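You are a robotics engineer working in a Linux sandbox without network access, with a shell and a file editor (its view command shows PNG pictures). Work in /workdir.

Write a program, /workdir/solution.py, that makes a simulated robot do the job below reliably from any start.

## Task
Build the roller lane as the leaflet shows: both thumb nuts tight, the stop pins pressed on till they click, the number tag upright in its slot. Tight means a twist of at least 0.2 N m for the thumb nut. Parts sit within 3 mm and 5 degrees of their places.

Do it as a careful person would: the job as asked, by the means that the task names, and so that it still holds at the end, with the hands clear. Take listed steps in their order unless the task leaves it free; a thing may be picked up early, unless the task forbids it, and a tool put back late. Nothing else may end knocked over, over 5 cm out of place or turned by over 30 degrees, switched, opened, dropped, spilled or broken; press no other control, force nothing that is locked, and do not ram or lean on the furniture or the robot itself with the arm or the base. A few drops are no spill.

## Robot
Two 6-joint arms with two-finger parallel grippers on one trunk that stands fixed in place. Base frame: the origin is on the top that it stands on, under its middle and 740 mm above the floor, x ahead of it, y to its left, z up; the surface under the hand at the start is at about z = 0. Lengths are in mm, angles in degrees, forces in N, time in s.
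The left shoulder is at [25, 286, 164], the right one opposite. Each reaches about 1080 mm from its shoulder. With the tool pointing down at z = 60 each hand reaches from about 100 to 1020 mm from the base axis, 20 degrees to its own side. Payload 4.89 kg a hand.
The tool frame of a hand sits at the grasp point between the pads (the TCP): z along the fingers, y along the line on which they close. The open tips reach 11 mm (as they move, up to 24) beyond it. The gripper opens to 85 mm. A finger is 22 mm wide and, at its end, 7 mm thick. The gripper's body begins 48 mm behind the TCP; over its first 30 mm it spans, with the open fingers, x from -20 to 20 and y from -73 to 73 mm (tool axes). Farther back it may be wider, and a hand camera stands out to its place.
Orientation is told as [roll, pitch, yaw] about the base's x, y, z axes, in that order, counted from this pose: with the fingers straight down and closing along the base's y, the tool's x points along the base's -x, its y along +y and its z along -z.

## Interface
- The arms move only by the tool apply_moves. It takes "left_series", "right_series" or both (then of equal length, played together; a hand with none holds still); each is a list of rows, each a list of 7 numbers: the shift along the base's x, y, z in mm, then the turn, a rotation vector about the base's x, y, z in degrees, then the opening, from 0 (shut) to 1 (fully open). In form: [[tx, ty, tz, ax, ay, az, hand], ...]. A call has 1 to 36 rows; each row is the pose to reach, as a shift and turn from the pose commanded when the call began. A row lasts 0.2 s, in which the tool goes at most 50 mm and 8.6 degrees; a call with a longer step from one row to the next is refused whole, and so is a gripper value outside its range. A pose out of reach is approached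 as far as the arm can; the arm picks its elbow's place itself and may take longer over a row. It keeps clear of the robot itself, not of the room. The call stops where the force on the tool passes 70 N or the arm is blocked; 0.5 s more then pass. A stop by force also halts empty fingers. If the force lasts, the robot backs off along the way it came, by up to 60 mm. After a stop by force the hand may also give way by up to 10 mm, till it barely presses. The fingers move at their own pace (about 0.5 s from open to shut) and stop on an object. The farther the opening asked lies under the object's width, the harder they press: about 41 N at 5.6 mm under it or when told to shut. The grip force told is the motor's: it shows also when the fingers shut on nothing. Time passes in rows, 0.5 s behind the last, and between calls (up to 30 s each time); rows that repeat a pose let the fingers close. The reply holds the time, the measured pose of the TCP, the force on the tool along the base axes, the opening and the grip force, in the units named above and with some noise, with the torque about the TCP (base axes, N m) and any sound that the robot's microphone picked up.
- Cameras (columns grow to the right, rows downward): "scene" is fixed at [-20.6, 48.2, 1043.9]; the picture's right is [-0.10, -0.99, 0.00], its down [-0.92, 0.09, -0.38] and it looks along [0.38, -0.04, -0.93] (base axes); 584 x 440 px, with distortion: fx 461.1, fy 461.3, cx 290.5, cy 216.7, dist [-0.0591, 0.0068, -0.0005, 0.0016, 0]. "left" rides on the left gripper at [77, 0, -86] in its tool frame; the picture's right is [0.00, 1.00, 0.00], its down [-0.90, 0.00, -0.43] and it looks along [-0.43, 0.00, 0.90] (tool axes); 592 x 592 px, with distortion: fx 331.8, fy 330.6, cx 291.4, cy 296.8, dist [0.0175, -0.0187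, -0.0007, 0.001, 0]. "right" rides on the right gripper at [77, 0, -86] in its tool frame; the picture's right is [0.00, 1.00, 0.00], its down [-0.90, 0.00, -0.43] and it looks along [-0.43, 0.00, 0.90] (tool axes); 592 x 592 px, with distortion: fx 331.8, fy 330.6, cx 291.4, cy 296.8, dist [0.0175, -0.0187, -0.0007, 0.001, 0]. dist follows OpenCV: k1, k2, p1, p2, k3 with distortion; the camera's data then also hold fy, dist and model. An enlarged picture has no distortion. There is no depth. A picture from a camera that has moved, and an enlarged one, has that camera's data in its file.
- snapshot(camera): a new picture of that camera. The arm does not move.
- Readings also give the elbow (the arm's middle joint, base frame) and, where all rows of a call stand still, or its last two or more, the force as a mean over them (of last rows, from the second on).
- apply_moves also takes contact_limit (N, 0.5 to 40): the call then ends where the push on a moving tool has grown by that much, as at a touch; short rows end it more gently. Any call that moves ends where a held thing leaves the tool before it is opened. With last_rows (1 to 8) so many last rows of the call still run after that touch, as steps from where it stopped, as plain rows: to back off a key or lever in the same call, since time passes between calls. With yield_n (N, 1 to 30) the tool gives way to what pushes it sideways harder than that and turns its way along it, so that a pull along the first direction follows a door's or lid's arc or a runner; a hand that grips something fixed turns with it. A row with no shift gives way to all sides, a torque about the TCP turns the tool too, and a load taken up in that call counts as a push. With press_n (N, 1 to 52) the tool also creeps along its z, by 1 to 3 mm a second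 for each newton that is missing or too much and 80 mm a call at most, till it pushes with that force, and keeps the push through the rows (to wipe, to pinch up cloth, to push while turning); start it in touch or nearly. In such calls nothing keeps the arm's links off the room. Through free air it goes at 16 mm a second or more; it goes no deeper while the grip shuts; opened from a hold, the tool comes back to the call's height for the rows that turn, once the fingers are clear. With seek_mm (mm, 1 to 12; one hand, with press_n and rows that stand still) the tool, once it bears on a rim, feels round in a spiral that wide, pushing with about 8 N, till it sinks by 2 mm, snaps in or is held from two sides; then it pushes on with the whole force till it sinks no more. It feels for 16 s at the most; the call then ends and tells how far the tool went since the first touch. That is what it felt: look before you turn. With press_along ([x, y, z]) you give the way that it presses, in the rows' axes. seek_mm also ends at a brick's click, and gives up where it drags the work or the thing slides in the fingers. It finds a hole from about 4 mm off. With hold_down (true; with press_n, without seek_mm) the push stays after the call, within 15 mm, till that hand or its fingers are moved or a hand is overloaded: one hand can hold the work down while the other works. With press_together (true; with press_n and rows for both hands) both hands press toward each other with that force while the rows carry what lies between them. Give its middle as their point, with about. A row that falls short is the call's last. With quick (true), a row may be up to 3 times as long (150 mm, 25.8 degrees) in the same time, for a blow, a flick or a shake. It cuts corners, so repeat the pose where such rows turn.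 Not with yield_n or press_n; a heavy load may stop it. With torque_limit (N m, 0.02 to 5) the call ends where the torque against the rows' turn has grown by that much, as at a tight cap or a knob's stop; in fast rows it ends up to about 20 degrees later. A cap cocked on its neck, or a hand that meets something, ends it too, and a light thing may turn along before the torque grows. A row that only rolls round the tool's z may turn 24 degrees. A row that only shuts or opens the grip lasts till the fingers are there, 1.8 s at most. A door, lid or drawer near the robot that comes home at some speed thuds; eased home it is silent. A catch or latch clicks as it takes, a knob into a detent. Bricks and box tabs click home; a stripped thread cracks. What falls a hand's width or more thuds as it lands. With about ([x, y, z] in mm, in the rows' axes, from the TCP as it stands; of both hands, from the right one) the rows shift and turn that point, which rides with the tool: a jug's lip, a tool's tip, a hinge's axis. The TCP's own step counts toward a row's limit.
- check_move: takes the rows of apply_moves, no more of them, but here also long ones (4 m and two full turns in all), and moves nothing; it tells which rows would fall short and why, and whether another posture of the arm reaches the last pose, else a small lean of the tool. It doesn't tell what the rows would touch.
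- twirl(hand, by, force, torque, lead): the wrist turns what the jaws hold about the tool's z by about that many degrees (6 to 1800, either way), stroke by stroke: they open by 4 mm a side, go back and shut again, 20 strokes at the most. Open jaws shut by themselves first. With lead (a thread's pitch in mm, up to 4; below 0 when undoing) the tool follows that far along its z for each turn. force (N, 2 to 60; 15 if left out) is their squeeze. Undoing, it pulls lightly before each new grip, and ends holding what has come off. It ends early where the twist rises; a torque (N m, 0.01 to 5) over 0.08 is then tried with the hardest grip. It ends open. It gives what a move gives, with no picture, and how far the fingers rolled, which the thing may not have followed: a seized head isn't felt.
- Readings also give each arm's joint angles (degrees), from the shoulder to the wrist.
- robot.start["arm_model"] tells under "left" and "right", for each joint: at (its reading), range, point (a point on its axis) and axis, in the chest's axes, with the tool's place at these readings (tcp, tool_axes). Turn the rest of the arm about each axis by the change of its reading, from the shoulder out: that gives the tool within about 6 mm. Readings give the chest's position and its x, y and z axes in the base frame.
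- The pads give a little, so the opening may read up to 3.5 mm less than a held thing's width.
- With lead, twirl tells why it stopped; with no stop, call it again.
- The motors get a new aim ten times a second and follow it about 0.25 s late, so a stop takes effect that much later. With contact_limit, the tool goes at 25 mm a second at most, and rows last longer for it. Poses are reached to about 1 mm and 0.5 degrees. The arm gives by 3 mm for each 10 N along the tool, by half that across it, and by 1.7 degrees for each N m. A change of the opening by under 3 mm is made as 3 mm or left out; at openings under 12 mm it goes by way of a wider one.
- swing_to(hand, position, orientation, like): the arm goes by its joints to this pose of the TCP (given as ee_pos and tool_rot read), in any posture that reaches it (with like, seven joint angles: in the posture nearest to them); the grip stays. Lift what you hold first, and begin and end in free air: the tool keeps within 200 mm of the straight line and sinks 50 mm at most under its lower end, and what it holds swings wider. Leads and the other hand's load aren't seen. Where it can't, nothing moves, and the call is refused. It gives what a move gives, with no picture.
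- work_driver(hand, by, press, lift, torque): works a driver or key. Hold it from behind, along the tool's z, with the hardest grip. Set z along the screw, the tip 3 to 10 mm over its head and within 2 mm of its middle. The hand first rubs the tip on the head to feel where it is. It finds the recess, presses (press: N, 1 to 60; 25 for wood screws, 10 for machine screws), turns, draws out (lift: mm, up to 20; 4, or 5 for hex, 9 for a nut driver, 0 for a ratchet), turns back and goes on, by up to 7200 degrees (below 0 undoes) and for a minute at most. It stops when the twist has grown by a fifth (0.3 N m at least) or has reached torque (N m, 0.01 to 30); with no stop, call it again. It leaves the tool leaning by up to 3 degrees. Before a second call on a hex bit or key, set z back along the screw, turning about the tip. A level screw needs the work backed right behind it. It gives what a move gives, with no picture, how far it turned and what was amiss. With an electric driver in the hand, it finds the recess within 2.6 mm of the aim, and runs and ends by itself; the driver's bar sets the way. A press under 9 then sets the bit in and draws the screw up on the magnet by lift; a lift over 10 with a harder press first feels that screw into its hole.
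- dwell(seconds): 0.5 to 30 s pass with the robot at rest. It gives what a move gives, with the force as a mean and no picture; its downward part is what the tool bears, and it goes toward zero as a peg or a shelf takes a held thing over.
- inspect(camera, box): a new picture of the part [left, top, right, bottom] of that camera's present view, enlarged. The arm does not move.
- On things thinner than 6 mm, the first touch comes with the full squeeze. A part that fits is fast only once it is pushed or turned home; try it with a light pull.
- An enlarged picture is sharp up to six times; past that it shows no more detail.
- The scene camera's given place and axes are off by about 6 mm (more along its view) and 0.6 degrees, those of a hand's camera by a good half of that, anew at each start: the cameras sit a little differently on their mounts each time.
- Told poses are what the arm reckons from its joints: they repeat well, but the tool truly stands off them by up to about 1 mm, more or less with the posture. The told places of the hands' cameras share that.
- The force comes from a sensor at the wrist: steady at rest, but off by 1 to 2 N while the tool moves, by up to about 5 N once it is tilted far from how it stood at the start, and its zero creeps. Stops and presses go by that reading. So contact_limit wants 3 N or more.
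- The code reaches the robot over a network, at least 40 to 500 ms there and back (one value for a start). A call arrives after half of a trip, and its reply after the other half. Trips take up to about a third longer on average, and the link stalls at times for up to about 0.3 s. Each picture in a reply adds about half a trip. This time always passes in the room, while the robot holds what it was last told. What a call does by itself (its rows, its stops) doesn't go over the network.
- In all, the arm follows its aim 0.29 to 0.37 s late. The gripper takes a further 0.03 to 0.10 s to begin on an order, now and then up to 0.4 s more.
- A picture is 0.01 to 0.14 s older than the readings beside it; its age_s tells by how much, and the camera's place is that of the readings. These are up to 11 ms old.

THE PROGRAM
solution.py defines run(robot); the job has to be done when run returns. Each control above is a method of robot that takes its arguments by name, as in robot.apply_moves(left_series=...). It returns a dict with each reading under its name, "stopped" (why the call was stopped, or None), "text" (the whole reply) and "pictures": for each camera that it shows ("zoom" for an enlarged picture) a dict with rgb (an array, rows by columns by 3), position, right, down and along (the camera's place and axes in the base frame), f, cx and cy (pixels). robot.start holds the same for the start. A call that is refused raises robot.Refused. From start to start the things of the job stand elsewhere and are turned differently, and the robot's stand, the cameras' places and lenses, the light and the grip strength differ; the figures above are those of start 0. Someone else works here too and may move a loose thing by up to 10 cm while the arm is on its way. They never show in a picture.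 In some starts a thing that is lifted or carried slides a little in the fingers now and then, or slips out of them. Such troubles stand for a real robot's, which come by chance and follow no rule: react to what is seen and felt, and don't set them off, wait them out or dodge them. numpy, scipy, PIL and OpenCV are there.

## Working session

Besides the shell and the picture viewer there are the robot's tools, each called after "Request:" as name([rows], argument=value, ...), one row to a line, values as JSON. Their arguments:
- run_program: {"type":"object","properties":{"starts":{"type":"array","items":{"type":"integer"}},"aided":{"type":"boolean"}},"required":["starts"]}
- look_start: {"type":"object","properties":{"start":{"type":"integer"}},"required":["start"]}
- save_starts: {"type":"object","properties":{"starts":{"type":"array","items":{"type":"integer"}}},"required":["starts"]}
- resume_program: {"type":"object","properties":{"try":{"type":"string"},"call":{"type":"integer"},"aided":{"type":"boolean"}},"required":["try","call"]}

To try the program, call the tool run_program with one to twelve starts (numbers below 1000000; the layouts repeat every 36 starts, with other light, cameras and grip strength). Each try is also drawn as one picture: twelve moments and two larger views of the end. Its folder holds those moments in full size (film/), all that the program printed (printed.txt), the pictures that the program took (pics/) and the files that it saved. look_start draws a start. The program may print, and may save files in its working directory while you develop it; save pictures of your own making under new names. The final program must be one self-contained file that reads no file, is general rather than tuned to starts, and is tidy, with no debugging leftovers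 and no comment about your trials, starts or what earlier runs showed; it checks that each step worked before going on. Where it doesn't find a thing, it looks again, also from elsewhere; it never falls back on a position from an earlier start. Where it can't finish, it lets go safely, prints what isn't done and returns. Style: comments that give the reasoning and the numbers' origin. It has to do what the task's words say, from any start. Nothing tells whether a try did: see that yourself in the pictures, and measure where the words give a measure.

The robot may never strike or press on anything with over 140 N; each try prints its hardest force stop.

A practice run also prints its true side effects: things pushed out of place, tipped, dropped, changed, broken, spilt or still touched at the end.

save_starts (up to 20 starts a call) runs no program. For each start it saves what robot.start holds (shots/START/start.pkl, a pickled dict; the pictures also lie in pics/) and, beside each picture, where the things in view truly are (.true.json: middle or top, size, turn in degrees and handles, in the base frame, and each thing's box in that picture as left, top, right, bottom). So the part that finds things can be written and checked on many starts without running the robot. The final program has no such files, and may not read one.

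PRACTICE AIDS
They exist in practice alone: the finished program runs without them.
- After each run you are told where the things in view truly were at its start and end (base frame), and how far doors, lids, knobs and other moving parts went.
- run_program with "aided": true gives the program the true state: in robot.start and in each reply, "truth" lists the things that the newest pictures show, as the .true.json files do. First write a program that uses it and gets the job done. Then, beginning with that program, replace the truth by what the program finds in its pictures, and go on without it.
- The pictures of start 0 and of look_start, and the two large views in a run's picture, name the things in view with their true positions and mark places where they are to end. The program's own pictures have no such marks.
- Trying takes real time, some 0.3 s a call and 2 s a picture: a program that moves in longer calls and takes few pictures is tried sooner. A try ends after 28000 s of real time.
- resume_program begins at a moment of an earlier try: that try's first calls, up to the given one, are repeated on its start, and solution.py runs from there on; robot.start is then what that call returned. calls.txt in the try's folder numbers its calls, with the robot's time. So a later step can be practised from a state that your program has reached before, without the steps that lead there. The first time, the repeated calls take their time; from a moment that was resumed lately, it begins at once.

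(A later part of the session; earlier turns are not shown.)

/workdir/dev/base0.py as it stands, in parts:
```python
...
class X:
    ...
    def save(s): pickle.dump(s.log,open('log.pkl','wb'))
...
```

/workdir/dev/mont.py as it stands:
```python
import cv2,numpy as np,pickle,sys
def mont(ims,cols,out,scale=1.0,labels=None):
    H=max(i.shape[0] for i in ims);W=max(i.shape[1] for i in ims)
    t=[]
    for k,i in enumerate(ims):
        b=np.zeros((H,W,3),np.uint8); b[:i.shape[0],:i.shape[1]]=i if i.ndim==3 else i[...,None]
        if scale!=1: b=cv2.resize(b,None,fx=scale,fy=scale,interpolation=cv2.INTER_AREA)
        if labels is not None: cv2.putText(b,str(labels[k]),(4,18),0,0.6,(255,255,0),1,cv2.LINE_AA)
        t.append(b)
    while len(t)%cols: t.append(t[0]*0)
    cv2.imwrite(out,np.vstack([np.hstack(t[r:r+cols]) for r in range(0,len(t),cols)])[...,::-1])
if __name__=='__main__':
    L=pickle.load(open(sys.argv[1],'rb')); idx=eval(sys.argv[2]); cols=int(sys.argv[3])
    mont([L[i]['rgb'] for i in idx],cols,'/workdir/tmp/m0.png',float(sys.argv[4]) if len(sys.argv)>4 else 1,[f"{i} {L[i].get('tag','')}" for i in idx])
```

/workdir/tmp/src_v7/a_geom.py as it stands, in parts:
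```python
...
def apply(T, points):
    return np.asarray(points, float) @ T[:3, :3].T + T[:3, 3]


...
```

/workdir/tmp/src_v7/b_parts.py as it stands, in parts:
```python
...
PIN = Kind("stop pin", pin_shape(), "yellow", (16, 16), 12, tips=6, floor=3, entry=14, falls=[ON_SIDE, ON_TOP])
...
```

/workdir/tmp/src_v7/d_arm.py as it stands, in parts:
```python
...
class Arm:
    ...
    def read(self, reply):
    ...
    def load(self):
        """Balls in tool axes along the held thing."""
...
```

View /workdir/runs/051_start148/film.png

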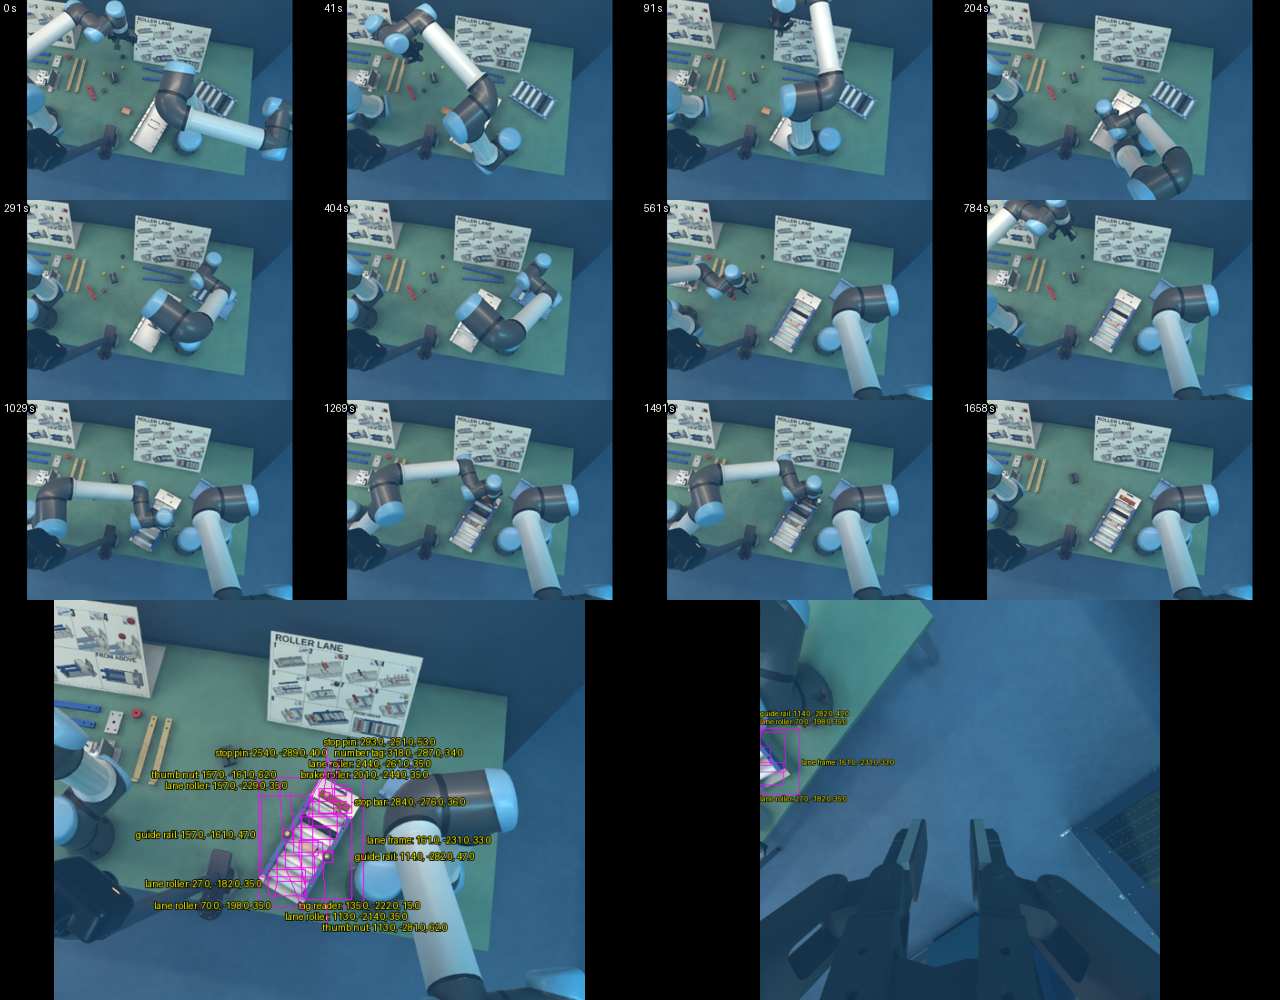

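```bash
cd /workdir && cat dev/sheet.py; cat src/i_find.py; grep -n "PIN" src/b_parts.py
```

```text
import sys, glob, os
from PIL import Image, ImageDraw
out, run, nums = sys.argv[1], sys.argv[2], sys.argv[3:]
n = 4 if len(nums) > 6 else 3
W = 1400 // n
sheet = Image.new("RGB", (W * n, W * ((len(nums) + n - 1) // n)))
for k, num in enumerate(nums):
    p = glob.glob(f"runs/{run}/pics/{int(num):03d}_*.png")[0]
    im = Image.open(p).convert("RGB").resize((W, W), Image.LANCZOS)
    ImageDraw.Draw(im).text((4, 4), os.path.basename(p), fill=(255, 255, 0))
    sheet.paste(im, (k % n * W, k // n * W))
sheet.save(out)


# ----------------------------------------------------------------------------------------------
# Finding a thing again that has fallen or been moved, however it lies now.
# ----------------------------------------------------------------------------------------------

NEARBY = 130  # mm; someone may move a thing by 100
STEP = 3.0  # mm between the places that are tried
SLOPES = np.linspace(-0.3, 0.3, 21)  # along a thing that has one end up on something
# A pose's merit is the share of the edges that fit, and up to 0.3 more if the colour ends at the
# outline or the pose is one of the thing's seats. Other things' edges and colours can give 0.65.
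SURE, LIKELY = 0.68, 0.5
LEGIBLE = 0.55  # the tag's number correlates by 0.8 with its strokes, other patterns by 0.3


def relief(things, points):
    """The height of the table, or of what stands on it, at these points of the table."""
    top, levels = np.zeros(len(points)), np.arange(1, 80, 2)
    for thing in things:
        near = norm(points[:, :2] - thing.middle[:2]) < norm(thing.shape.high - thing.shape.low) / 2
        columns = apply(inv(thing.at), (points[near, None] + levels[:, None] * EZ).reshape(-1, 3))
        inside = thing.shape.distance(columns).reshape(-1, len(levels)) < 0
        top[near] = np.maximum(top[near], ((levels + 1) * inside).max(1))
    return top


def landings(views, kind, rest, middles, ground, count):
    """Let the thing come down on the ground at all these places, turned every way. Returns the poses
    at which its colour and its edges show best."""
    shape = kind.shape
    centred = pose(-rest[:3, :3] @ shape.middle, rest[:3, :3])
    half = np.array([shape.extent(axis) for axis in rest[:3, :3]]) / 2
    # Its underside, as the lowest point inside it over each of three rows of stations.
    columns = half * np.stack(np.meshgrid((-0.6, 0, 0.6), np.linspace(-0.95, 0.95, int(half[1] / 4) + 3),
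                                          np.linspace(-1, 1, 21), indexing="ij"), -1)
    inside = shape.distance(apply(inv(centred), columns.reshape(-1, 3))).reshape(columns.shape[:3]) < 0.1
    stations, underside = columns[:, :, 0] * (1, 1, 0), np.where(inside, columns[..., 2], np.inf).min(-1)
    core = half * [(x, y, 0.3) for x in (-0.5, 0.5) for y in (-0.6, -0.2, 0.2, 0.6)]
    upright = kind.round and abs(rest[2, 2]) > 0.9
    found = []
    for yaw in [0] if upright else np.arange(0, 360 if kind.round else 180, np.degrees(1.3 * STEP / half.max())):
        Q = rot((0, 0, yaw))
        needed = (ground(middles[:, None, None] + stations @ Q.T) - underside).max(1)
        heights = np.array([(needed - slope * stations[0, :, 1]).max(1) + 3 * abs(slope) for slope in SLOPES])
        slopes = SLOPES[heights.argmin(0)]
        places = middles + heights.min(0)[:, None] * EZ

        def laid(points):
            return places[:, None] + points @ Q.T + (slopes[:, None] * points[:, 1])[..., None] * EZ

        inner, seen = sum(view.lookup((kind.colour,), laid(core)).sum(2) for view in views)
        colour = inner / np.maximum(seen, 1.5 * len(core))
        keep = np.flatnonzero(colour > 0.35)
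        if len(keep) == 0:
            continue
        places, slopes, edges = places[keep], slopes[keep], np.zeros(len(keep))
        for view in views:
            T = pose(np.median(places, 0), Q) @ centred
            points, _, normals = view.own_edges(shape, T)
            every = len(points) // 60 + 1
            pixels = view.project(laid(apply(centred, points[::every])))
            strength = view.edge_strength(pixels, normals[None, ::every], 2)
            edges += (strength / (strength + 2 * EDGE)).mean(1)
        score = edges * np.minimum(colour[keep], 0.8)
        found += [(score[k], pose(places[k], Q @ rot((np.degrees(np.arctan(slopes[k])), 0, 0))) @ centred)
                  for k in np.argsort(-score)[:20]]
    best = []
    for _, T in sorted(found, key=lambda landing: -landing[0]):
        if len(best) < count and not any(same_place(kind, T, other, 7) for other in best):
            best.append(T)
    return best


def same_place(kind, A, B, within):
    """Whether both ends of a thing lie that near at two poses, whichever end is which."""
    ends = kind.shape.middle + np.outer(SIDES, (EZ if kind.round else EY) * (kind.shape.high - kind.shape.middle))
    a, b = apply(A, ends), apply(B, ends)
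    return norm(a - b).max() < within or (not kind.round and norm(a - b[::-1]).max() < within)


def legibility(views, T):
    """How well the best view shows the number on a tag at this pose, as a correlation."""
    ink = np.zeros((18, 31), np.float32)
    cv2.polylines(ink, [np.int32(np.array(stroke) * (1, -1) + (15, 34)) for stroke in NUMBER], False, 1, 2)
    z, y = np.mgrid[36:14:-1, -17:18]  # 2 mm more all round
    best = 0
    for view in views:
        facing = unit(apply(inv(T), view.eye) - TAG.shape.middle)[0]
        face = apply(T, np.stack([2 + 0 * y, y, z], -1) * (np.sign(facing), np.sign(facing), 1))
        if abs(facing) > 0.15 and view.shows(face.reshape(-1, 3)).mean() > 0.8:
            # The slot shades the face from below, so each row counts from its own mean.
            seen, drawn = (image - image.mean(1, keepdims=True) for image in
                           (-view.lookup(("light",), face)[0], cv2.GaussianBlur(ink, (0, 0), 1)))
            best = max(best, cv2.matchTemplate(seen, drawn, cv2.TM_CCOEFF_NORMED).max())
    return best


class Finder(Eyes):
    def find(self, thing):
        """Look for a lost thing where it was last, and then all over the table."""
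        bulky = thing.kind in (LANE, ROLLER_TRAY)
        best = (0, None) if bulky else self.examine(thing, thing.middle)
        for places, enough in zip(OVERVIEWS, (SURE, LIKELY)):
            if best[0] > enough:
                break
            views = self.overviews(places)
            if bulky:
                best = find_trough(views, thing, thing.middle, 2 * NEARBY, self.others(thing))
                continue
            for place in self.sightings(views, thing):
                if best[0] < SURE:
                    merit, T = self.examine(thing, place)
                    if merit > best[0] + 0.05:
                        best = merit, T
        if best[0] < LIKELY:
            raise Hopeless(f"the {thing.kind.name} isn't to be seen")
        self.take_note(thing, best[1])

    def others(self, thing):
        return [t for t in self.things if thing not in (t, t.carrier) and not t.lost]

    def sightings(self, views, thing):
        """Places worth a close look: patches of its colour, new ones first, and the frame and the tray."""
        kind, found = thing.kind, []
        for rest in kind.rests:
            size = np.round([kind.shape.extent(axis) for axis in rest[:3, :3]])
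            for score, x, y, _ in itertools.islice(spot(views, kind.colour, size[:2], 0.7 * size[2], thing.middle, 900,
                                                        self.others(thing)), 8):
                place = np.array([x, y, 0])
                if self.room.table[cells(place)]:
                    found.append((score * (0.5 if self.room.heights[cells(place)] else 1), place))
        places = []
        for _, place in sorted(found, key=lambda patch: -patch[0]):
            if len(places) < 3 and all(norm(place - other) > NEARBY / 2 for other in places):
                places.append(place)
        troughs = {LANE: (-110, 60), ROLLER_TRAY: (0,)}  # the frame is too long for one look
        return places + [apply(t.at, (x, 0, 0)) for t in self.things for x in troughs.get(t.kind, ())]

    def examine(self, thing, place):
        """Look at this place from three sides, with an arm that can: (merit, pose)."""
        target = place * (1, 1, 0) + 20 * EZ
        self.switch_to(max(self.arms, key=lambda arm: (len(self.around(arm, target, 260, 3)), arm is self.arm)))
        if not self.arm.calibrated:
            self.calibrate()
        views = [view.among_things(but=thing) for view in self.look_around(target, 260, 3)]
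        return self.best_pose(views, thing, place) if len(views) > 1 else (0, None)

    def best_pose(self, views, thing, place):
        """(merit, pose) for the way the thing most likely lies near this place."""
        kind, shape, others = thing.kind, thing.shape, self.others(thing)
        steps = np.arange(-NEARBY - shape.high[1], NEARBY + shape.high[1], STEP)
        grid = place * (1, 1, 0) + np.stack(np.meshgrid(steps, steps, [0], indexing="ij"), -1)[:, :, 0]
        heights = relief(others, grid.reshape(-1, 3)).reshape(grid.shape[:2])

        def ground(points):
            index = np.clip(((points - grid[0, 0]) / STEP + 0.5).astype(int), 0, len(steps) - 1)
            return heights[index[..., 0], index[..., 1]]

        middles = grid[norm(grid - place * (1, 1, 0)) < NEARBY]
        rests = kind.rests[:1] if kind is RAIL else kind.rests
        guesses = [T for rest in rests for T in landings(views, kind, rest, middles, ground, 4 + 4 // len(rests))]
        # The relief has no slots and holes, so these are tried by themselves, with the thing home or not.
        seats = [t.at @ seat for t in others for seat in seats_in(t.kind, kind)]
        seats = [T for T in seats if norm(T[:2, 3] - place[:2]) < NEARBY]
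        guesses += [raised(T, height) for T in seats for height in np.arange(0, kind.entry, 14)]

        def plausible(T):
            sunk = np.any([t.shape.distance(apply(inv(t.at) @ T, shape.core)) < -0.5 for t in others], 0)
            return (sunk.mean() < 0.2 and coloured(views, kind, T)
                    and not any(same_place(kind, T, felt, 3) for felt in thing.not_at))

        def merit(T, quality):
            if kind is TAG:
                return quality + 1.5 * (legibility(views, T) - LEGIBLE)
            seated = any(same_place(kind, T, seat, 3) for seat in seats)
            return quality + 0.3 * max(contrast(views, kind.colour, shape, T), 0.5 * seated)

        fits = [self.refine(views, thing, T) for T in guesses if plausible(T)]
        fits = [self.right_way_up(views, thing, *found) for found in fits]
        fits += [fit(views, shape, T, (1.5, 1.5, 1, 1, 1, 1), about=level_at(thing, T)) for T in seats if plausible(T)]
        return max([(0, None)] + [(merit(T, quality), T) for T, quality in fits if plausible(T)],
                   key=lambda found: found[0])

    def refine(self, views, thing, T):
        """Fit the thing's edges with all its motions free."""
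        shape = thing.shape
        pitch = min(np.degrees(2 / max(shape.high - shape.middle)), 8)  # moves its ends by 2 mm
        roll = 0 if shape is ROLLER.shape else 8
        for spans in ((0, 0, 8, 3 * pitch, 2 * roll, 0), (3, 3, 2, pitch, roll, pitch)):
            T, _ = search(views, shape, T, spans, (1.5, 1.5, 2, pitch, 8, pitch / 2), level_at(thing, T))
        return fit(views, shape, T, (2, 2, 2, pitch, roll, pitch), (2, 1.5, 1, 0.7), level_at(thing, T))

    def right_way_up(self, views, thing, T, quality):
        """A rail's outline is the same on its flank, and a tag's nearly so whichever edge is up.
        The holes and the number tell."""
        middle = pose(thing.shape.middle)
        if thing.kind is RAIL:
            holes = apply(T, [[(0, y, 14) for y in (-92, 0, 92)]])
            blue, seen = sum(view.lookup((RAIL.colour,), holes).sum((1, 2)) for view in views)
            if blue > 0.6 * max(seen, 1):
                return T @ middle @ turn(*ON_FLANK) @ inv(middle), quality
        if thing.kind is TAG and legibility(views, T) < LEGIBLE:
            turned = [T @ middle @ turn(x=angle) @ inv(middle) for angle in (90, 180, 270)]
            return self.refine(views, thing, max(turned, key=lambda P: legibility(views, P)))
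        return T, quality

    def take_note(self, thing, T):
        """Keep the pose that was found, less a tilt or a height over the table that is within its errors."""
        kind, shape = thing.kind, thing.shape
        if shape is ROLLER.shape:  # how it is rolled means nothing
            across = unit(np.cross(T[:3, 1], EZ))
            T = pose(T[:3, 3], np.c_[across, T[:3, 1], np.cross(across, T[:3, 1])])
        if kind.holds:  # its contents keep their ends
            T = min(T, T @ turn(z=180), key=lambda P: gap(P, thing.at)[1])
        if kind.round and abs(T[2, 2]) < 0.9:  # its own x lies level
            T = T @ turn(z=np.degrees(np.arctan2(-T[2, 0], T[2, 1])))
        rest = kind.rest_of(T)
        tilt, middle = np.cross(T[:3, :3] @ rest[2, :3], EZ), apply(T, shape.middle)
        over_table = middle[2] - apply(rest, shape.middle)[2]
        if over_table < 3 or norm(tilt) * max(shape.high - shape.middle) < 1.5:
            T = pose(middle, rot(np.degrees(tilt))) @ pose(-middle) @ T
        self.shift_with_contents(thing, raised(T, -over_table) if over_table < 3 else T)
        thing.lost, thing.examined, thing.carrier = False, True, None
144:        self.loose = kind in (NUT, PIN)  # it has yet to be tightened or pressed on
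176:PIN = Kind("stop pin", pin_shape(), "yellow", (16, 16), 12, tips=6, floor=3, entry=14, falls=[ON_SIDE, ON_TOP])
186:         + [(PIN, shift(-158, g * 26, 42)) for g in SIDES]
```

```bash
cd /workdir && cat src/b_parts.py; ls runs/051_start148/pics | tail -30 | tr '\n' ' '
```

```text
# ----------------------------------------------------------------------------------------------
# The kit, as measured in close pictures. A part's own axes: z up as it sits in the lane, the
# fingers close along x, and y is its long side. The frame's: origin on the table midway between
# the studs, x from the deck toward the open end.
# ----------------------------------------------------------------------------------------------

NOTCHES = (-115, -69, -23, 23, 69, 115)
TRAY_SLOTS = (-105, -63, -21, 21, 63, 105)
SIDES = (-1, 1)
# The strokes of the "P4" on either face of the tag, in mm to the right of its middle and up from its foot.
NUMBER = [[(-11, 18), (-11, 32), (-4, 32), (-2, 28), (-4, 24), (-11, 24)], [(9, 18), (9, 32), (2, 22), (12, 22)]]


def trough_shape(first, last, notches, inner, floor, top):
    """A floor between two notched walls, as both the frame and the roller tray have."""
    s = Shape(7)
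    ends = [first] + [x + e for x in notches for e in (-5.4, 5.4)] + [last]
    for g in SIDES:
        for a, b in zip(ends[::2], ends[1::2]):
            s.rectangle(a, b, g * inner, g * 71, top)
        s.box(first, last, g * inner, g * 71, 0, top)
        s.line((first, g * 71, 0), (last, g * 71, 0))
        s.line((last, g * 71, 0), (last, g * 71, top))
    s.rectangle(first, last, -inner, inner, floor)
    s.box(first, last, -inner, inner, 0, floor)
    return s


def frame_shape():
    s = trough_shape(-140, 150, NOTCHES, 57, 7, 40)
    for g in SIDES:
        s.line((-205, g * 71, 0), (-140, g * 71, 0))
        for x, y, top, radius, tip in ((-92, 64, 49, 2.5, 1.3), (92, 64, 49, 2.5, 1.3),
                                       (0, 64, 66, 3, 2), (-158, 26, 56, 3, 1.8)):
            s.ring((x, g * y, top), tip, count=8)
            s.drum((x, g * y, (top + 30) / 2), top - 30, radius)
        s.line((g * 21, -29, 13), (g * 21, 29, 13))
        s.line((-194 + g * 4.5, -20, 30), (-194 + g * 4.5, 20, 30))
        s.line((-198, g * 20.75, 30), (-190, g * 20.75, 30), widest=1)  # the tag's slot has little play lengthwise
        s.box(g * 18, g * 21, -29, 29, 7, 13)
        s.line((-205, g * 71, 0), (-205, g * 71, 30))
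    s.rectangle(-205, -140, -71, 71, 30)
    s.line((-205, -71, 0), (-205, 71, 0))
    s.box(-205, -140, -71, 71, 0, 30)
    return s


def reader_shape():
    s = Shape(3)
    s.box(-16.7, 16.7, -24.7, 24.7, 0.3, 13.7, edges=True)  # 34 x 50 x 14 with rounded edges
    return s


def roller_shape():
    s = Shape(4)
    s.drum((0, 0, 0), 106, 11, axis=1)
    s.drum((0, 0, 0), 110, 9, axis=1, outlines=False)
    for g in SIDES:
        s.drum((0, g * 62, 0), 14, 3, axis=1)
        s.ring((0, g * 53, 0), 11, axis=1, count=24)
        s.ring((0, g * 55, 0), 9, axis=1, count=24)
        s.ring((0, g * 69, 0), 2.8, axis=1, count=8)
    return s


def holed_bar_shape(width, length, height, holes):
    s = Shape(length / 30)
    s.box(-width / 2, width / 2, -length / 2, length / 2, 0, height, edges=True)
    for y, radius in holes:
        s.ring((0, y, height), radius)
    return s


def tag_shape():
    s = Shape(3)
    s.box(-2, 2, -20, 20, 0.3, 35.7, edges=True)
    return s


def nut_shape():
    s = Shape(3)
    s.drum((0, 0, 2.5), 5, 6.8)
    s.drum((0, 0, 10.7), 11, 12.6)
    s.ring((0, 0, 5.2), 12.6, count=36)
    s.ring((0, 0, 16.3), 12.6, count=36)
    s.ring((0, 0, 17), 5.3)  # the brass bush
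    s.ring((0, 0, 17), 3.3)
    s.ring((0, 0, 0), 6.8)
    s.ring((0, 0, 0), 3.3)
    return s


def pin_shape():
    s = Shape(2)
    s.drum((0, 0, 9.5), 19, 8)
    s.drum((0, 0, 20.5), 3, 4.5, outlines=False)
    s.ring((0, 0, 0), 8, count=24)
    s.ring((0, 0, 19), 8, count=24)
    s.ring((0, 0, 22), 4.5)
    return s


def tag_holder_shape():
    s = Shape(4)
    for g in SIDES:
        s.box(g * 4.5, g * 20, -30, 30, 0, 20, edges=True)
    return s


FRAME, TRAY, TAG_HOLDER = frame_shape(), trough_shape(-125, 125, TRAY_SLOTS, 58, 6, 28), tag_holder_shape()


class Kind:
    """A kind of thing.

    colour, size: its look from above, at the height `level` over the table.
    tips, floor: in own axes, where the fingertips belong, and how low their corners may come.
    slack: how much wider than the thing the fingers open.
    others: second-best grips, each as (turned by, shifted along it by, raised by).
    entry: how far above its place it first meets the lane.
    falls: the other ways in which it can come to rest, as rotation vectors.
    holds: for a tray or holder, the height of the origin of what sits in it."""

    def __init__(self, name, shape, colour, size, level, tips=0, floor=0, slack=14, others=(), entry=0, falls=(),
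                 holds=0):
        self.name, self.shape, self.colour, self.size, self.level = name, shape, colour, size, level
        self.tips, self.floor, self.slack, self.others, self.entry = tips, floor, slack, others, entry
        self.holds = holds
        self.round = size[0] == size[1]
        self.turns = np.arange(0, 360, 15 if self.round else 180)  # after these it is the same thing
        # Its poses on the table, the upright one first.
        self.rests = [pose((0, 0, -shape.lowest(rot(v)[2])), rot(v)) for v in [(0, 0, 0), *falls]]

    def rest_of(self, T):
        """The way of resting that is nearest to this pose."""
        return max(self.rests, key=lambda rest: rest[2, :3] @ T[2, :3])


class Thing:
    def __init__(self, kind, at=None):
        self.kind, self.shape, self.at = kind, kind.shape, at
        self.loose = kind in (NUT, PIN)  # it has yet to be tightened or pressed on
        self.lost = False  # it isn't at `at` any more
        self.examined = False  # `at` is fresh from pictures from several sides
        self.not_at = []  # poses at which the fingers felt nothing
        self.carrier = None  # the tray, holder or frame that it sits in

    @property
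    def middle(self):
        return apply(self.at, self.shape.middle)

    def covers(self, points, grow=0.0):
        """Whether points lie over the thing's footprint, grown by so much."""
        local = apply(inv(self.at), points * (1, 1, 0) + self.middle * EZ)
        return ((local > self.shape.low - grow) & (local < self.shape.high + grow)).all(-1)


ON_SIDE, ON_FLANK, ON_TOP = (90, 0, 0), (0, 90, 0), (180, 0, 0)
ON_BOSS = (42, 0, 0)  # a nut leaning on the rims of its boss and its body

LANE = Kind("frame", FRAME, "solid", (355, 142), 20)
ROLLER_TRAY = Kind("roller tray", TRAY, "solid", (250, 142), 20, holds=23.5)
HOLDER = Kind("tag holder", TAG_HOLDER, "black", (40, 60), 12, holds=6)
# The reader is taken above the pocket's rim, and a roller with the fingers in the 20 mm gaps beside it.
READER = Kind("tag reader", reader_shape(), "orange", (34, 50), 10, tips=7, floor=7, others=[(90, 0, 0)], entry=6)
BRAKE = Kind("brake roller", roller_shape(), "black", (22, 110), 11, tips=-5.5, floor=-10, slack=7, entry=16)
ROLLER = Kind("lane roller", BRAKE.shape, "white", (22, 110), 11, tips=-5.5, floor=-10, slack=7, entry=16)
RAIL = Kind("guide rail", holed_bar_shape(14, 260, 14, ((-92, 3.3), (0, 3.7), (92, 3.3))), "blue", (14, 260), 9,
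            tips=3.5, floor=3, slack=10, others=[(0, 0, 4), (0, 46, 0), (0, -46, 0), (0, 46, 4), (0, -46, 4)],
            entry=26, falls=[ON_FLANK])
NUT = Kind("thumb nut", nut_shape(), "black", (26, 26), 10, tips=5, floor=3, entry=12, falls=[ON_BOSS, ON_SIDE, ON_TOP])
BAR = Kind("stop bar", holed_bar_shape(22, 100, 12, ((-26, 3.7), (26, 3.7))), "red", (22, 100), 8,
           tips=3, floor=2.5, slack=9, others=[(0, 36, 0), (0, -36, 0)], entry=26, falls=[ON_FLANK])
PIN = Kind("stop pin", pin_shape(), "yellow", (16, 16), 12, tips=6, floor=3, entry=14, falls=[ON_SIDE, ON_TOP])
TAG = Kind("number tag", tag_shape(), "solid", (4, 40), 20, tips=22, floor=17, entry=14, falls=[ON_FLANK])

# The leaflet's steps in order: what goes where, in the frame's axes. The brake roller takes the
# second notch from the stop end.
STEPS = ([(READER, shift(0, 0, 7)), (BRAKE, shift(NOTCHES[1], 0, 35))]
         + [(ROLLER, shift(x, 0, 35)) for x in NOTCHES if x != NOTCHES[1]]
         + [(RAIL, flat(0, g * 64, 40, 90)) for g in SIDES]
         + [(NUT, shift(0, g * 64, 54)) for g in SIDES]
         + [(BAR, shift(-158, 0, 30))]
         + [(PIN, shift(-158, g * 26, 42)) for g in SIDES]
         + [(TAG, shift(-194, 0, 16))])


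def seats_in(carrier, kind):
    """The places in a frame, tray or holder that take this kind of thing."""
    if carrier is LANE:
        return [place for part, place in STEPS if part.shape is kind.shape]
    if carrier is ROLLER_TRAY and kind.shape is ROLLER.shape:
        return [shift(x, 0, carrier.holds) for x in TRAY_SLOTS]
    return [shift(0, 0, carrier.holds)] if (carrier, kind) == (HOLDER, TAG) else []
517_left.json 517_left.png 527_left.json 527_left.png 538_left.json 538_left.png 555_left.json 555_left.png 563_left.json 563_left.png 573_left.json 573_left.png 584_left.json 584_left.png 594_left.json 594_left.png 608_left.json 608_left.png 611_left.json 611_left.png 621_left.json 621_left.png 629_left.json 629_left.png 631_left.json 631_left.png 633_left.json 633_left.png 636_left.json 636_left.png 
```

```bash
cd /workdir && cat dev/lib.py; cat > dev/t52.py <<'EOF'
import sys
exec(open('/workdir/dev/lib.py').read())
import pickle
L=pickle.load(open('runs/051_start148/log.pkl','rb'))
print(L[63].keys()); print(L[63]['exam'])
T=L[63]['exam']['T']; c=apply(T,PIN.shape.middle)
tiles=[]
for i in (60,61,62,63,67,68,69,74):
    p=L[i]; rgb=cv2.imdecode(p['rgb'],1)
    pins=[a for n,a,_ in p['things'] if n=='stop pin']
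    tgt=c if i<68 else {68:np.array([400,-120,8.]),69:np.array([400,-40,11.]),74:np.array([400,-40,11.])}[i]
    if i==60: tgt=np.array([452,30,11.])
    d=tgt-np.array(p['position']); x=d@p['right']/(d@p['along'])*p['f']+p['cx']; y=d@p['down']/(d@p['along'])*p['f']+p['cy']
    print(i,p['tag'],x,y,np.round(p['position']))
    M=np.array([[5,0,175-5*x],[0,5,175-5*y]])
    tiles.append(cv2.warpAffine(rgb,M,(350,350),flags=cv2.INTER_CUBIC))
from PIL import Image
Image.fromarray(np.vstack([np.hstack(tiles[:4]),np.hstack(tiles[4:])])).save('tmp/pin.png')
EOF
python3 dev/t52.py
```

```text
import pickle,sys,time,glob,json,os
for f in sorted(glob.glob('/workdir/src/[a-y]_*.py')): exec(compile(open(f).read(),f,'exec'))
sys.path.insert(0,'/workdir/dev')
from mont import mont
class Fake:
    def __init__(s,n): s.start=pickle.load(open(f'/workdir/shots/{n}/start.pkl','rb'))
def truth_of(s):
    """all true things of a layout, merged from the saved shots and aided surveys"""
    out=[]
    def add(ts):
        for t in ts:
            if not any(o['name']==t['name'] and norm(np.array(o['centre'])-t['centre'])<6 for o in out): out.append(t)
    for f in glob.glob(f'/workdir/shots/{s%36}/pics/*.true.json'): add(json.load(open(f))['things'])
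    for f in glob.glob(f'/workdir/runs/01[2-3]_start{s}/log.pkl'):
        for p in pickle.load(open(f,'rb')): add(p['truth'] or [])
    return out
def survey_views(s,run='012'):
    rb=Fake(s%36); L,R=Arm(rb,'left'),Arm(rb,'right')
    log=pickle.load(open(f'/workdir/runs/{run}_start{s}/log.pkl','rb')); V=[]
    for p in log:
        rods=POST+L.links(p['q'][0])[1]+R.links(p['q'][1])[1]
        v=View(p,robot_parts=[(hand_shape(p['opening']),p['tool'])]+[rod_shape(*r) for r in rods]); v.hand=p['hand']; V.append(v)
    for h in('left','right'):
        m=mat_colour([v for v in V if v.hand==h])
        for v in V:
            if v.hand==h: v.mat=m
    return V
def paint(v):
    v.colour('mat'); c={k:v.colour(k) for k in v._colours}; v.lookup(('mat',),np.zeros((1,1,3)))
    pal={'mat':(0,120,0),'black':(60,0,60),'white':(255,255,255),'yellow':(255,255,0),'orange':(255,140,0),'red':(255,0,0),'blue':(0,0,255)}
    im=sum(c[k][...,None]*np.array(p) for k,p in pal.items())+np.clip(1-sum(c[k] for k in pal),0,1)[...,None]*128
    return np.where(v._clear[...,None]>.5,np.clip(im,0,255),v.rgb).astype(np.uint8)
def true_room(s):
    rb=Fake(s%36); room=Room([Arm(rb,'left'),Arm(rb,'right')]); T=truth_of(s)
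    K={k.name:k for k in (READER,BRAKE,ROLLER,RAIL,NUT,BAR,PIN,TAG)}
    h=np.zeros(GRID.shape[:2]); room.wall=730
    for t in T:
        c=t['centre']; n=t['name']
        if n=='lane frame': room.frame=Thing(LANE,flat(c[0],c[1],0,t['yaw'])@shift(27.5)); room.things.append(room.frame)
        elif n=='leaflet':
            l=apply(inv(flat(c[0],c[1],0,t['yaw']+90)),GRID); h=np.where((abs(l[...,1])<215)&(l[...,0]>-101),np.minimum(280,(l[...,0]+101)*2.14),0); room.wall=c[0]+125
        elif n in K:
            k=K[n]; z={BRAKE:23.5,ROLLER:23.5,TAG:6}.get(k,0)
            room.things.append(Thing(k,flat(c[0],c[1],z,t['yaw']+(90 if k in(RAIL,TAG) else 0))))
            if k is TAG: room.things.append(Thing(HOLDER,flat(c[0],c[1],0,t['yaw']+90)))
    rs=[t for t in room.things if t.kind in(BRAKE,ROLLER)]
    if len(rs)==6: room.things.append(Thing(ROLLER_TRAY,flat(*np.mean([t.at[:2,3] for t in rs],0),0,yaw_of(rs[0].at))))
    room.set_heights(h); room.table=(GRID[...,0]>-60)&(GRID[...,0]<room.wall)&(abs(GRID[...,1])<620)
    for a in room.arms: a.parked=np.r_[-165,FOLDED,0]
    return room
KINDS={k.name:k for k in (LANE,ROLLER_TRAY,HOLDER,READER,BRAKE,ROLLER,RAIL,NUT,BAR,PIN,TAG)}
def _six(T): return np.r_[T[:3,3],rotvec(T)]
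np.set_printoptions(precision=2,suppress=True,linewidth=200)
def load_log(run):
    L=pickle.load(open(f'/workdir/runs/{run}/log.pkl','rb'))
    for p in L: p['rgb']=cv2.imdecode(p['rgb'],1)
    return L
_A=[Arm(Fake(0),'left'),Arm(Fake(0),'right')]
ASSEMBLY=[FRAME]
for _k,_p in STEPS: ASSEMBLY.append(ASSEMBLY[-1].joined(_k.shape,_p))
def things_of(p):
    T=[Thing(KINDS[n],A.copy()) for n,A,_ in p['things']]
    for k in p['lost']: T[k].lost=True
    T=[t for t,(_,_,pl) in zip(T,p['things']) if not pl]
    if T: T[0].shape=ASSEMBLY[18-len(T)]
    return T
def view_of(p,without=(),mount=None):
    rods=POST+_A[0].links(p['q'][0])[1]+_A[1].links(p['q'][1])[1]
    v=View(p,p['mount'] if mount is None else mount,p.get('table0',0.0),[(hand_shape(p['opening']),p['tool'])]+[(OVERHANG,pose(a.base)) for a in _A]+[rod_shape(*r) for r in rods],p['mat'])
    v.things=things_of(p)
    return v
def job_of(run,i,L=None):
    """a Job in the state of picture i of a run"""
    L=L or load_log(run); s=int(run.split('start')[1]); J=Job(Fake(s%36)); V=[]
    first=list(itertools.takewhile(lambda p:p['tag']=='overviews',L))
    for p in first:
        v=view_of(p); v.hand=p['hand']; v.things=J.things; V.append(v)
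    for a in J.arms:
        a.mat=mat_colour([v for v in V if v.hand==a.name])
        for v in V:
            if v.hand==a.name: v.mat=a.mat
    J.things[:]=[Thing(KINDS[n],T) for n,T,_ in L[len(first)]['things']]
    J.room.map_out(V); J.first=V; set_state(J,L[i]); return J
def set_state(J,p):
    J.things[:]=things_of(p)
    J.frame=next(t for t in J.things if t.kind is LANE)
    for a,q in zip(J.arms,p['q']):
        a.q=q; a.at=a.aim=a.links(q)[0][0]; a.thing=None
        if a.name==p['hand']: J.arm=a; a.at=a.aim=p['tool']; a.opening=a.asked=p['opening']; a.mount_error=p['mount']; a.table=p['table0']
def jview(J,p):
    v=view_of(p); v.things=J.things; v.log=p; return v
def pic_views(run,J):
    """overviews from a run's pics folder"""
    V=[]
    for f in sorted(glob.glob(f'/workdir/runs/{run}/pics/*.json')):
        if '/000_' in f: continue
        p=json.load(open(f)); p['rgb']=cv2.imread(f[:-4]+'png')[...,::-1]; p['position']=np.array(p['position'])
        a=J.arms['right' in os.path.basename(f)]; o=J.arms[a is J.arms[0]]
        tool=View(p).told@inv(a.camera); q=a.joints(tool)[0]
        bl=[(hand_shape(0),tool)]+[(OVERHANG,pose(x.base)) for x in J.arms]+[rod_shape(*r) for r in POST+a.links(q)[1]+o.links(o.parked)[1]]
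        v=View(p,robot_parts=bl,things=J.things); v.hand=a.name; V.append(v)
    for a in J.arms:
        a.mat=mat_colour([v for v in V[:7] if v.hand==a.name])
        for v in V:
            if v.hand==a.name: v.mat=a.mat
    return V
dict_keys(['position', 'right', 'down', 'along', 'f', 'cx', 'cy', 'fy', 'dist', 'model', 'age_s', 'rgb', 'hand', 'tool', 'q', 'opening', 'truth', 'mount', 'mat', 'table0', 'things', 'lost', 'held', 'n', 'fits', 'tag', 'i', 'exam'])
{'n': 3, 'thing': 4, 'place': array([453.4 ,  28.82,  10.96]), 'q': 1.1005586815931647, 'T': array([[  1.  ,  -0.  ,   0.02, 356.31],
       [ -0.  ,  -1.  ,  -0.01,   4.26],
       [  0.02,   0.01,  -1.  ,  17.84],
       [  0.  ,   0.  ,   0.  ,   1.  ]]), 'carriers': [None, None, None, None, None, 2]}
60 approach 296.6136769202924 278.2580041654056 [385.  66. 197.]
61 look_around 352.20561219371933 316.16898479136034 [363.  51. 263.]
62 look_around 183.3154505088423 82.28835760745147 [383.  72. 266.]
63 look_around 378.5713445016576 119.64560935628671 [500. 111. 262.]
67 approach 291.9898912869046 373.37406203209844 [377.  -8. 221.]
68 approach 292.226295584655 356.11214161357947 [ 400. -155.  221.]
69 approach 293.24019512465605 278.35071366162805 [346.  13. 197.]
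74 approach 292.47583770891447 276.75410551536567 [346.  13. 196.]
```

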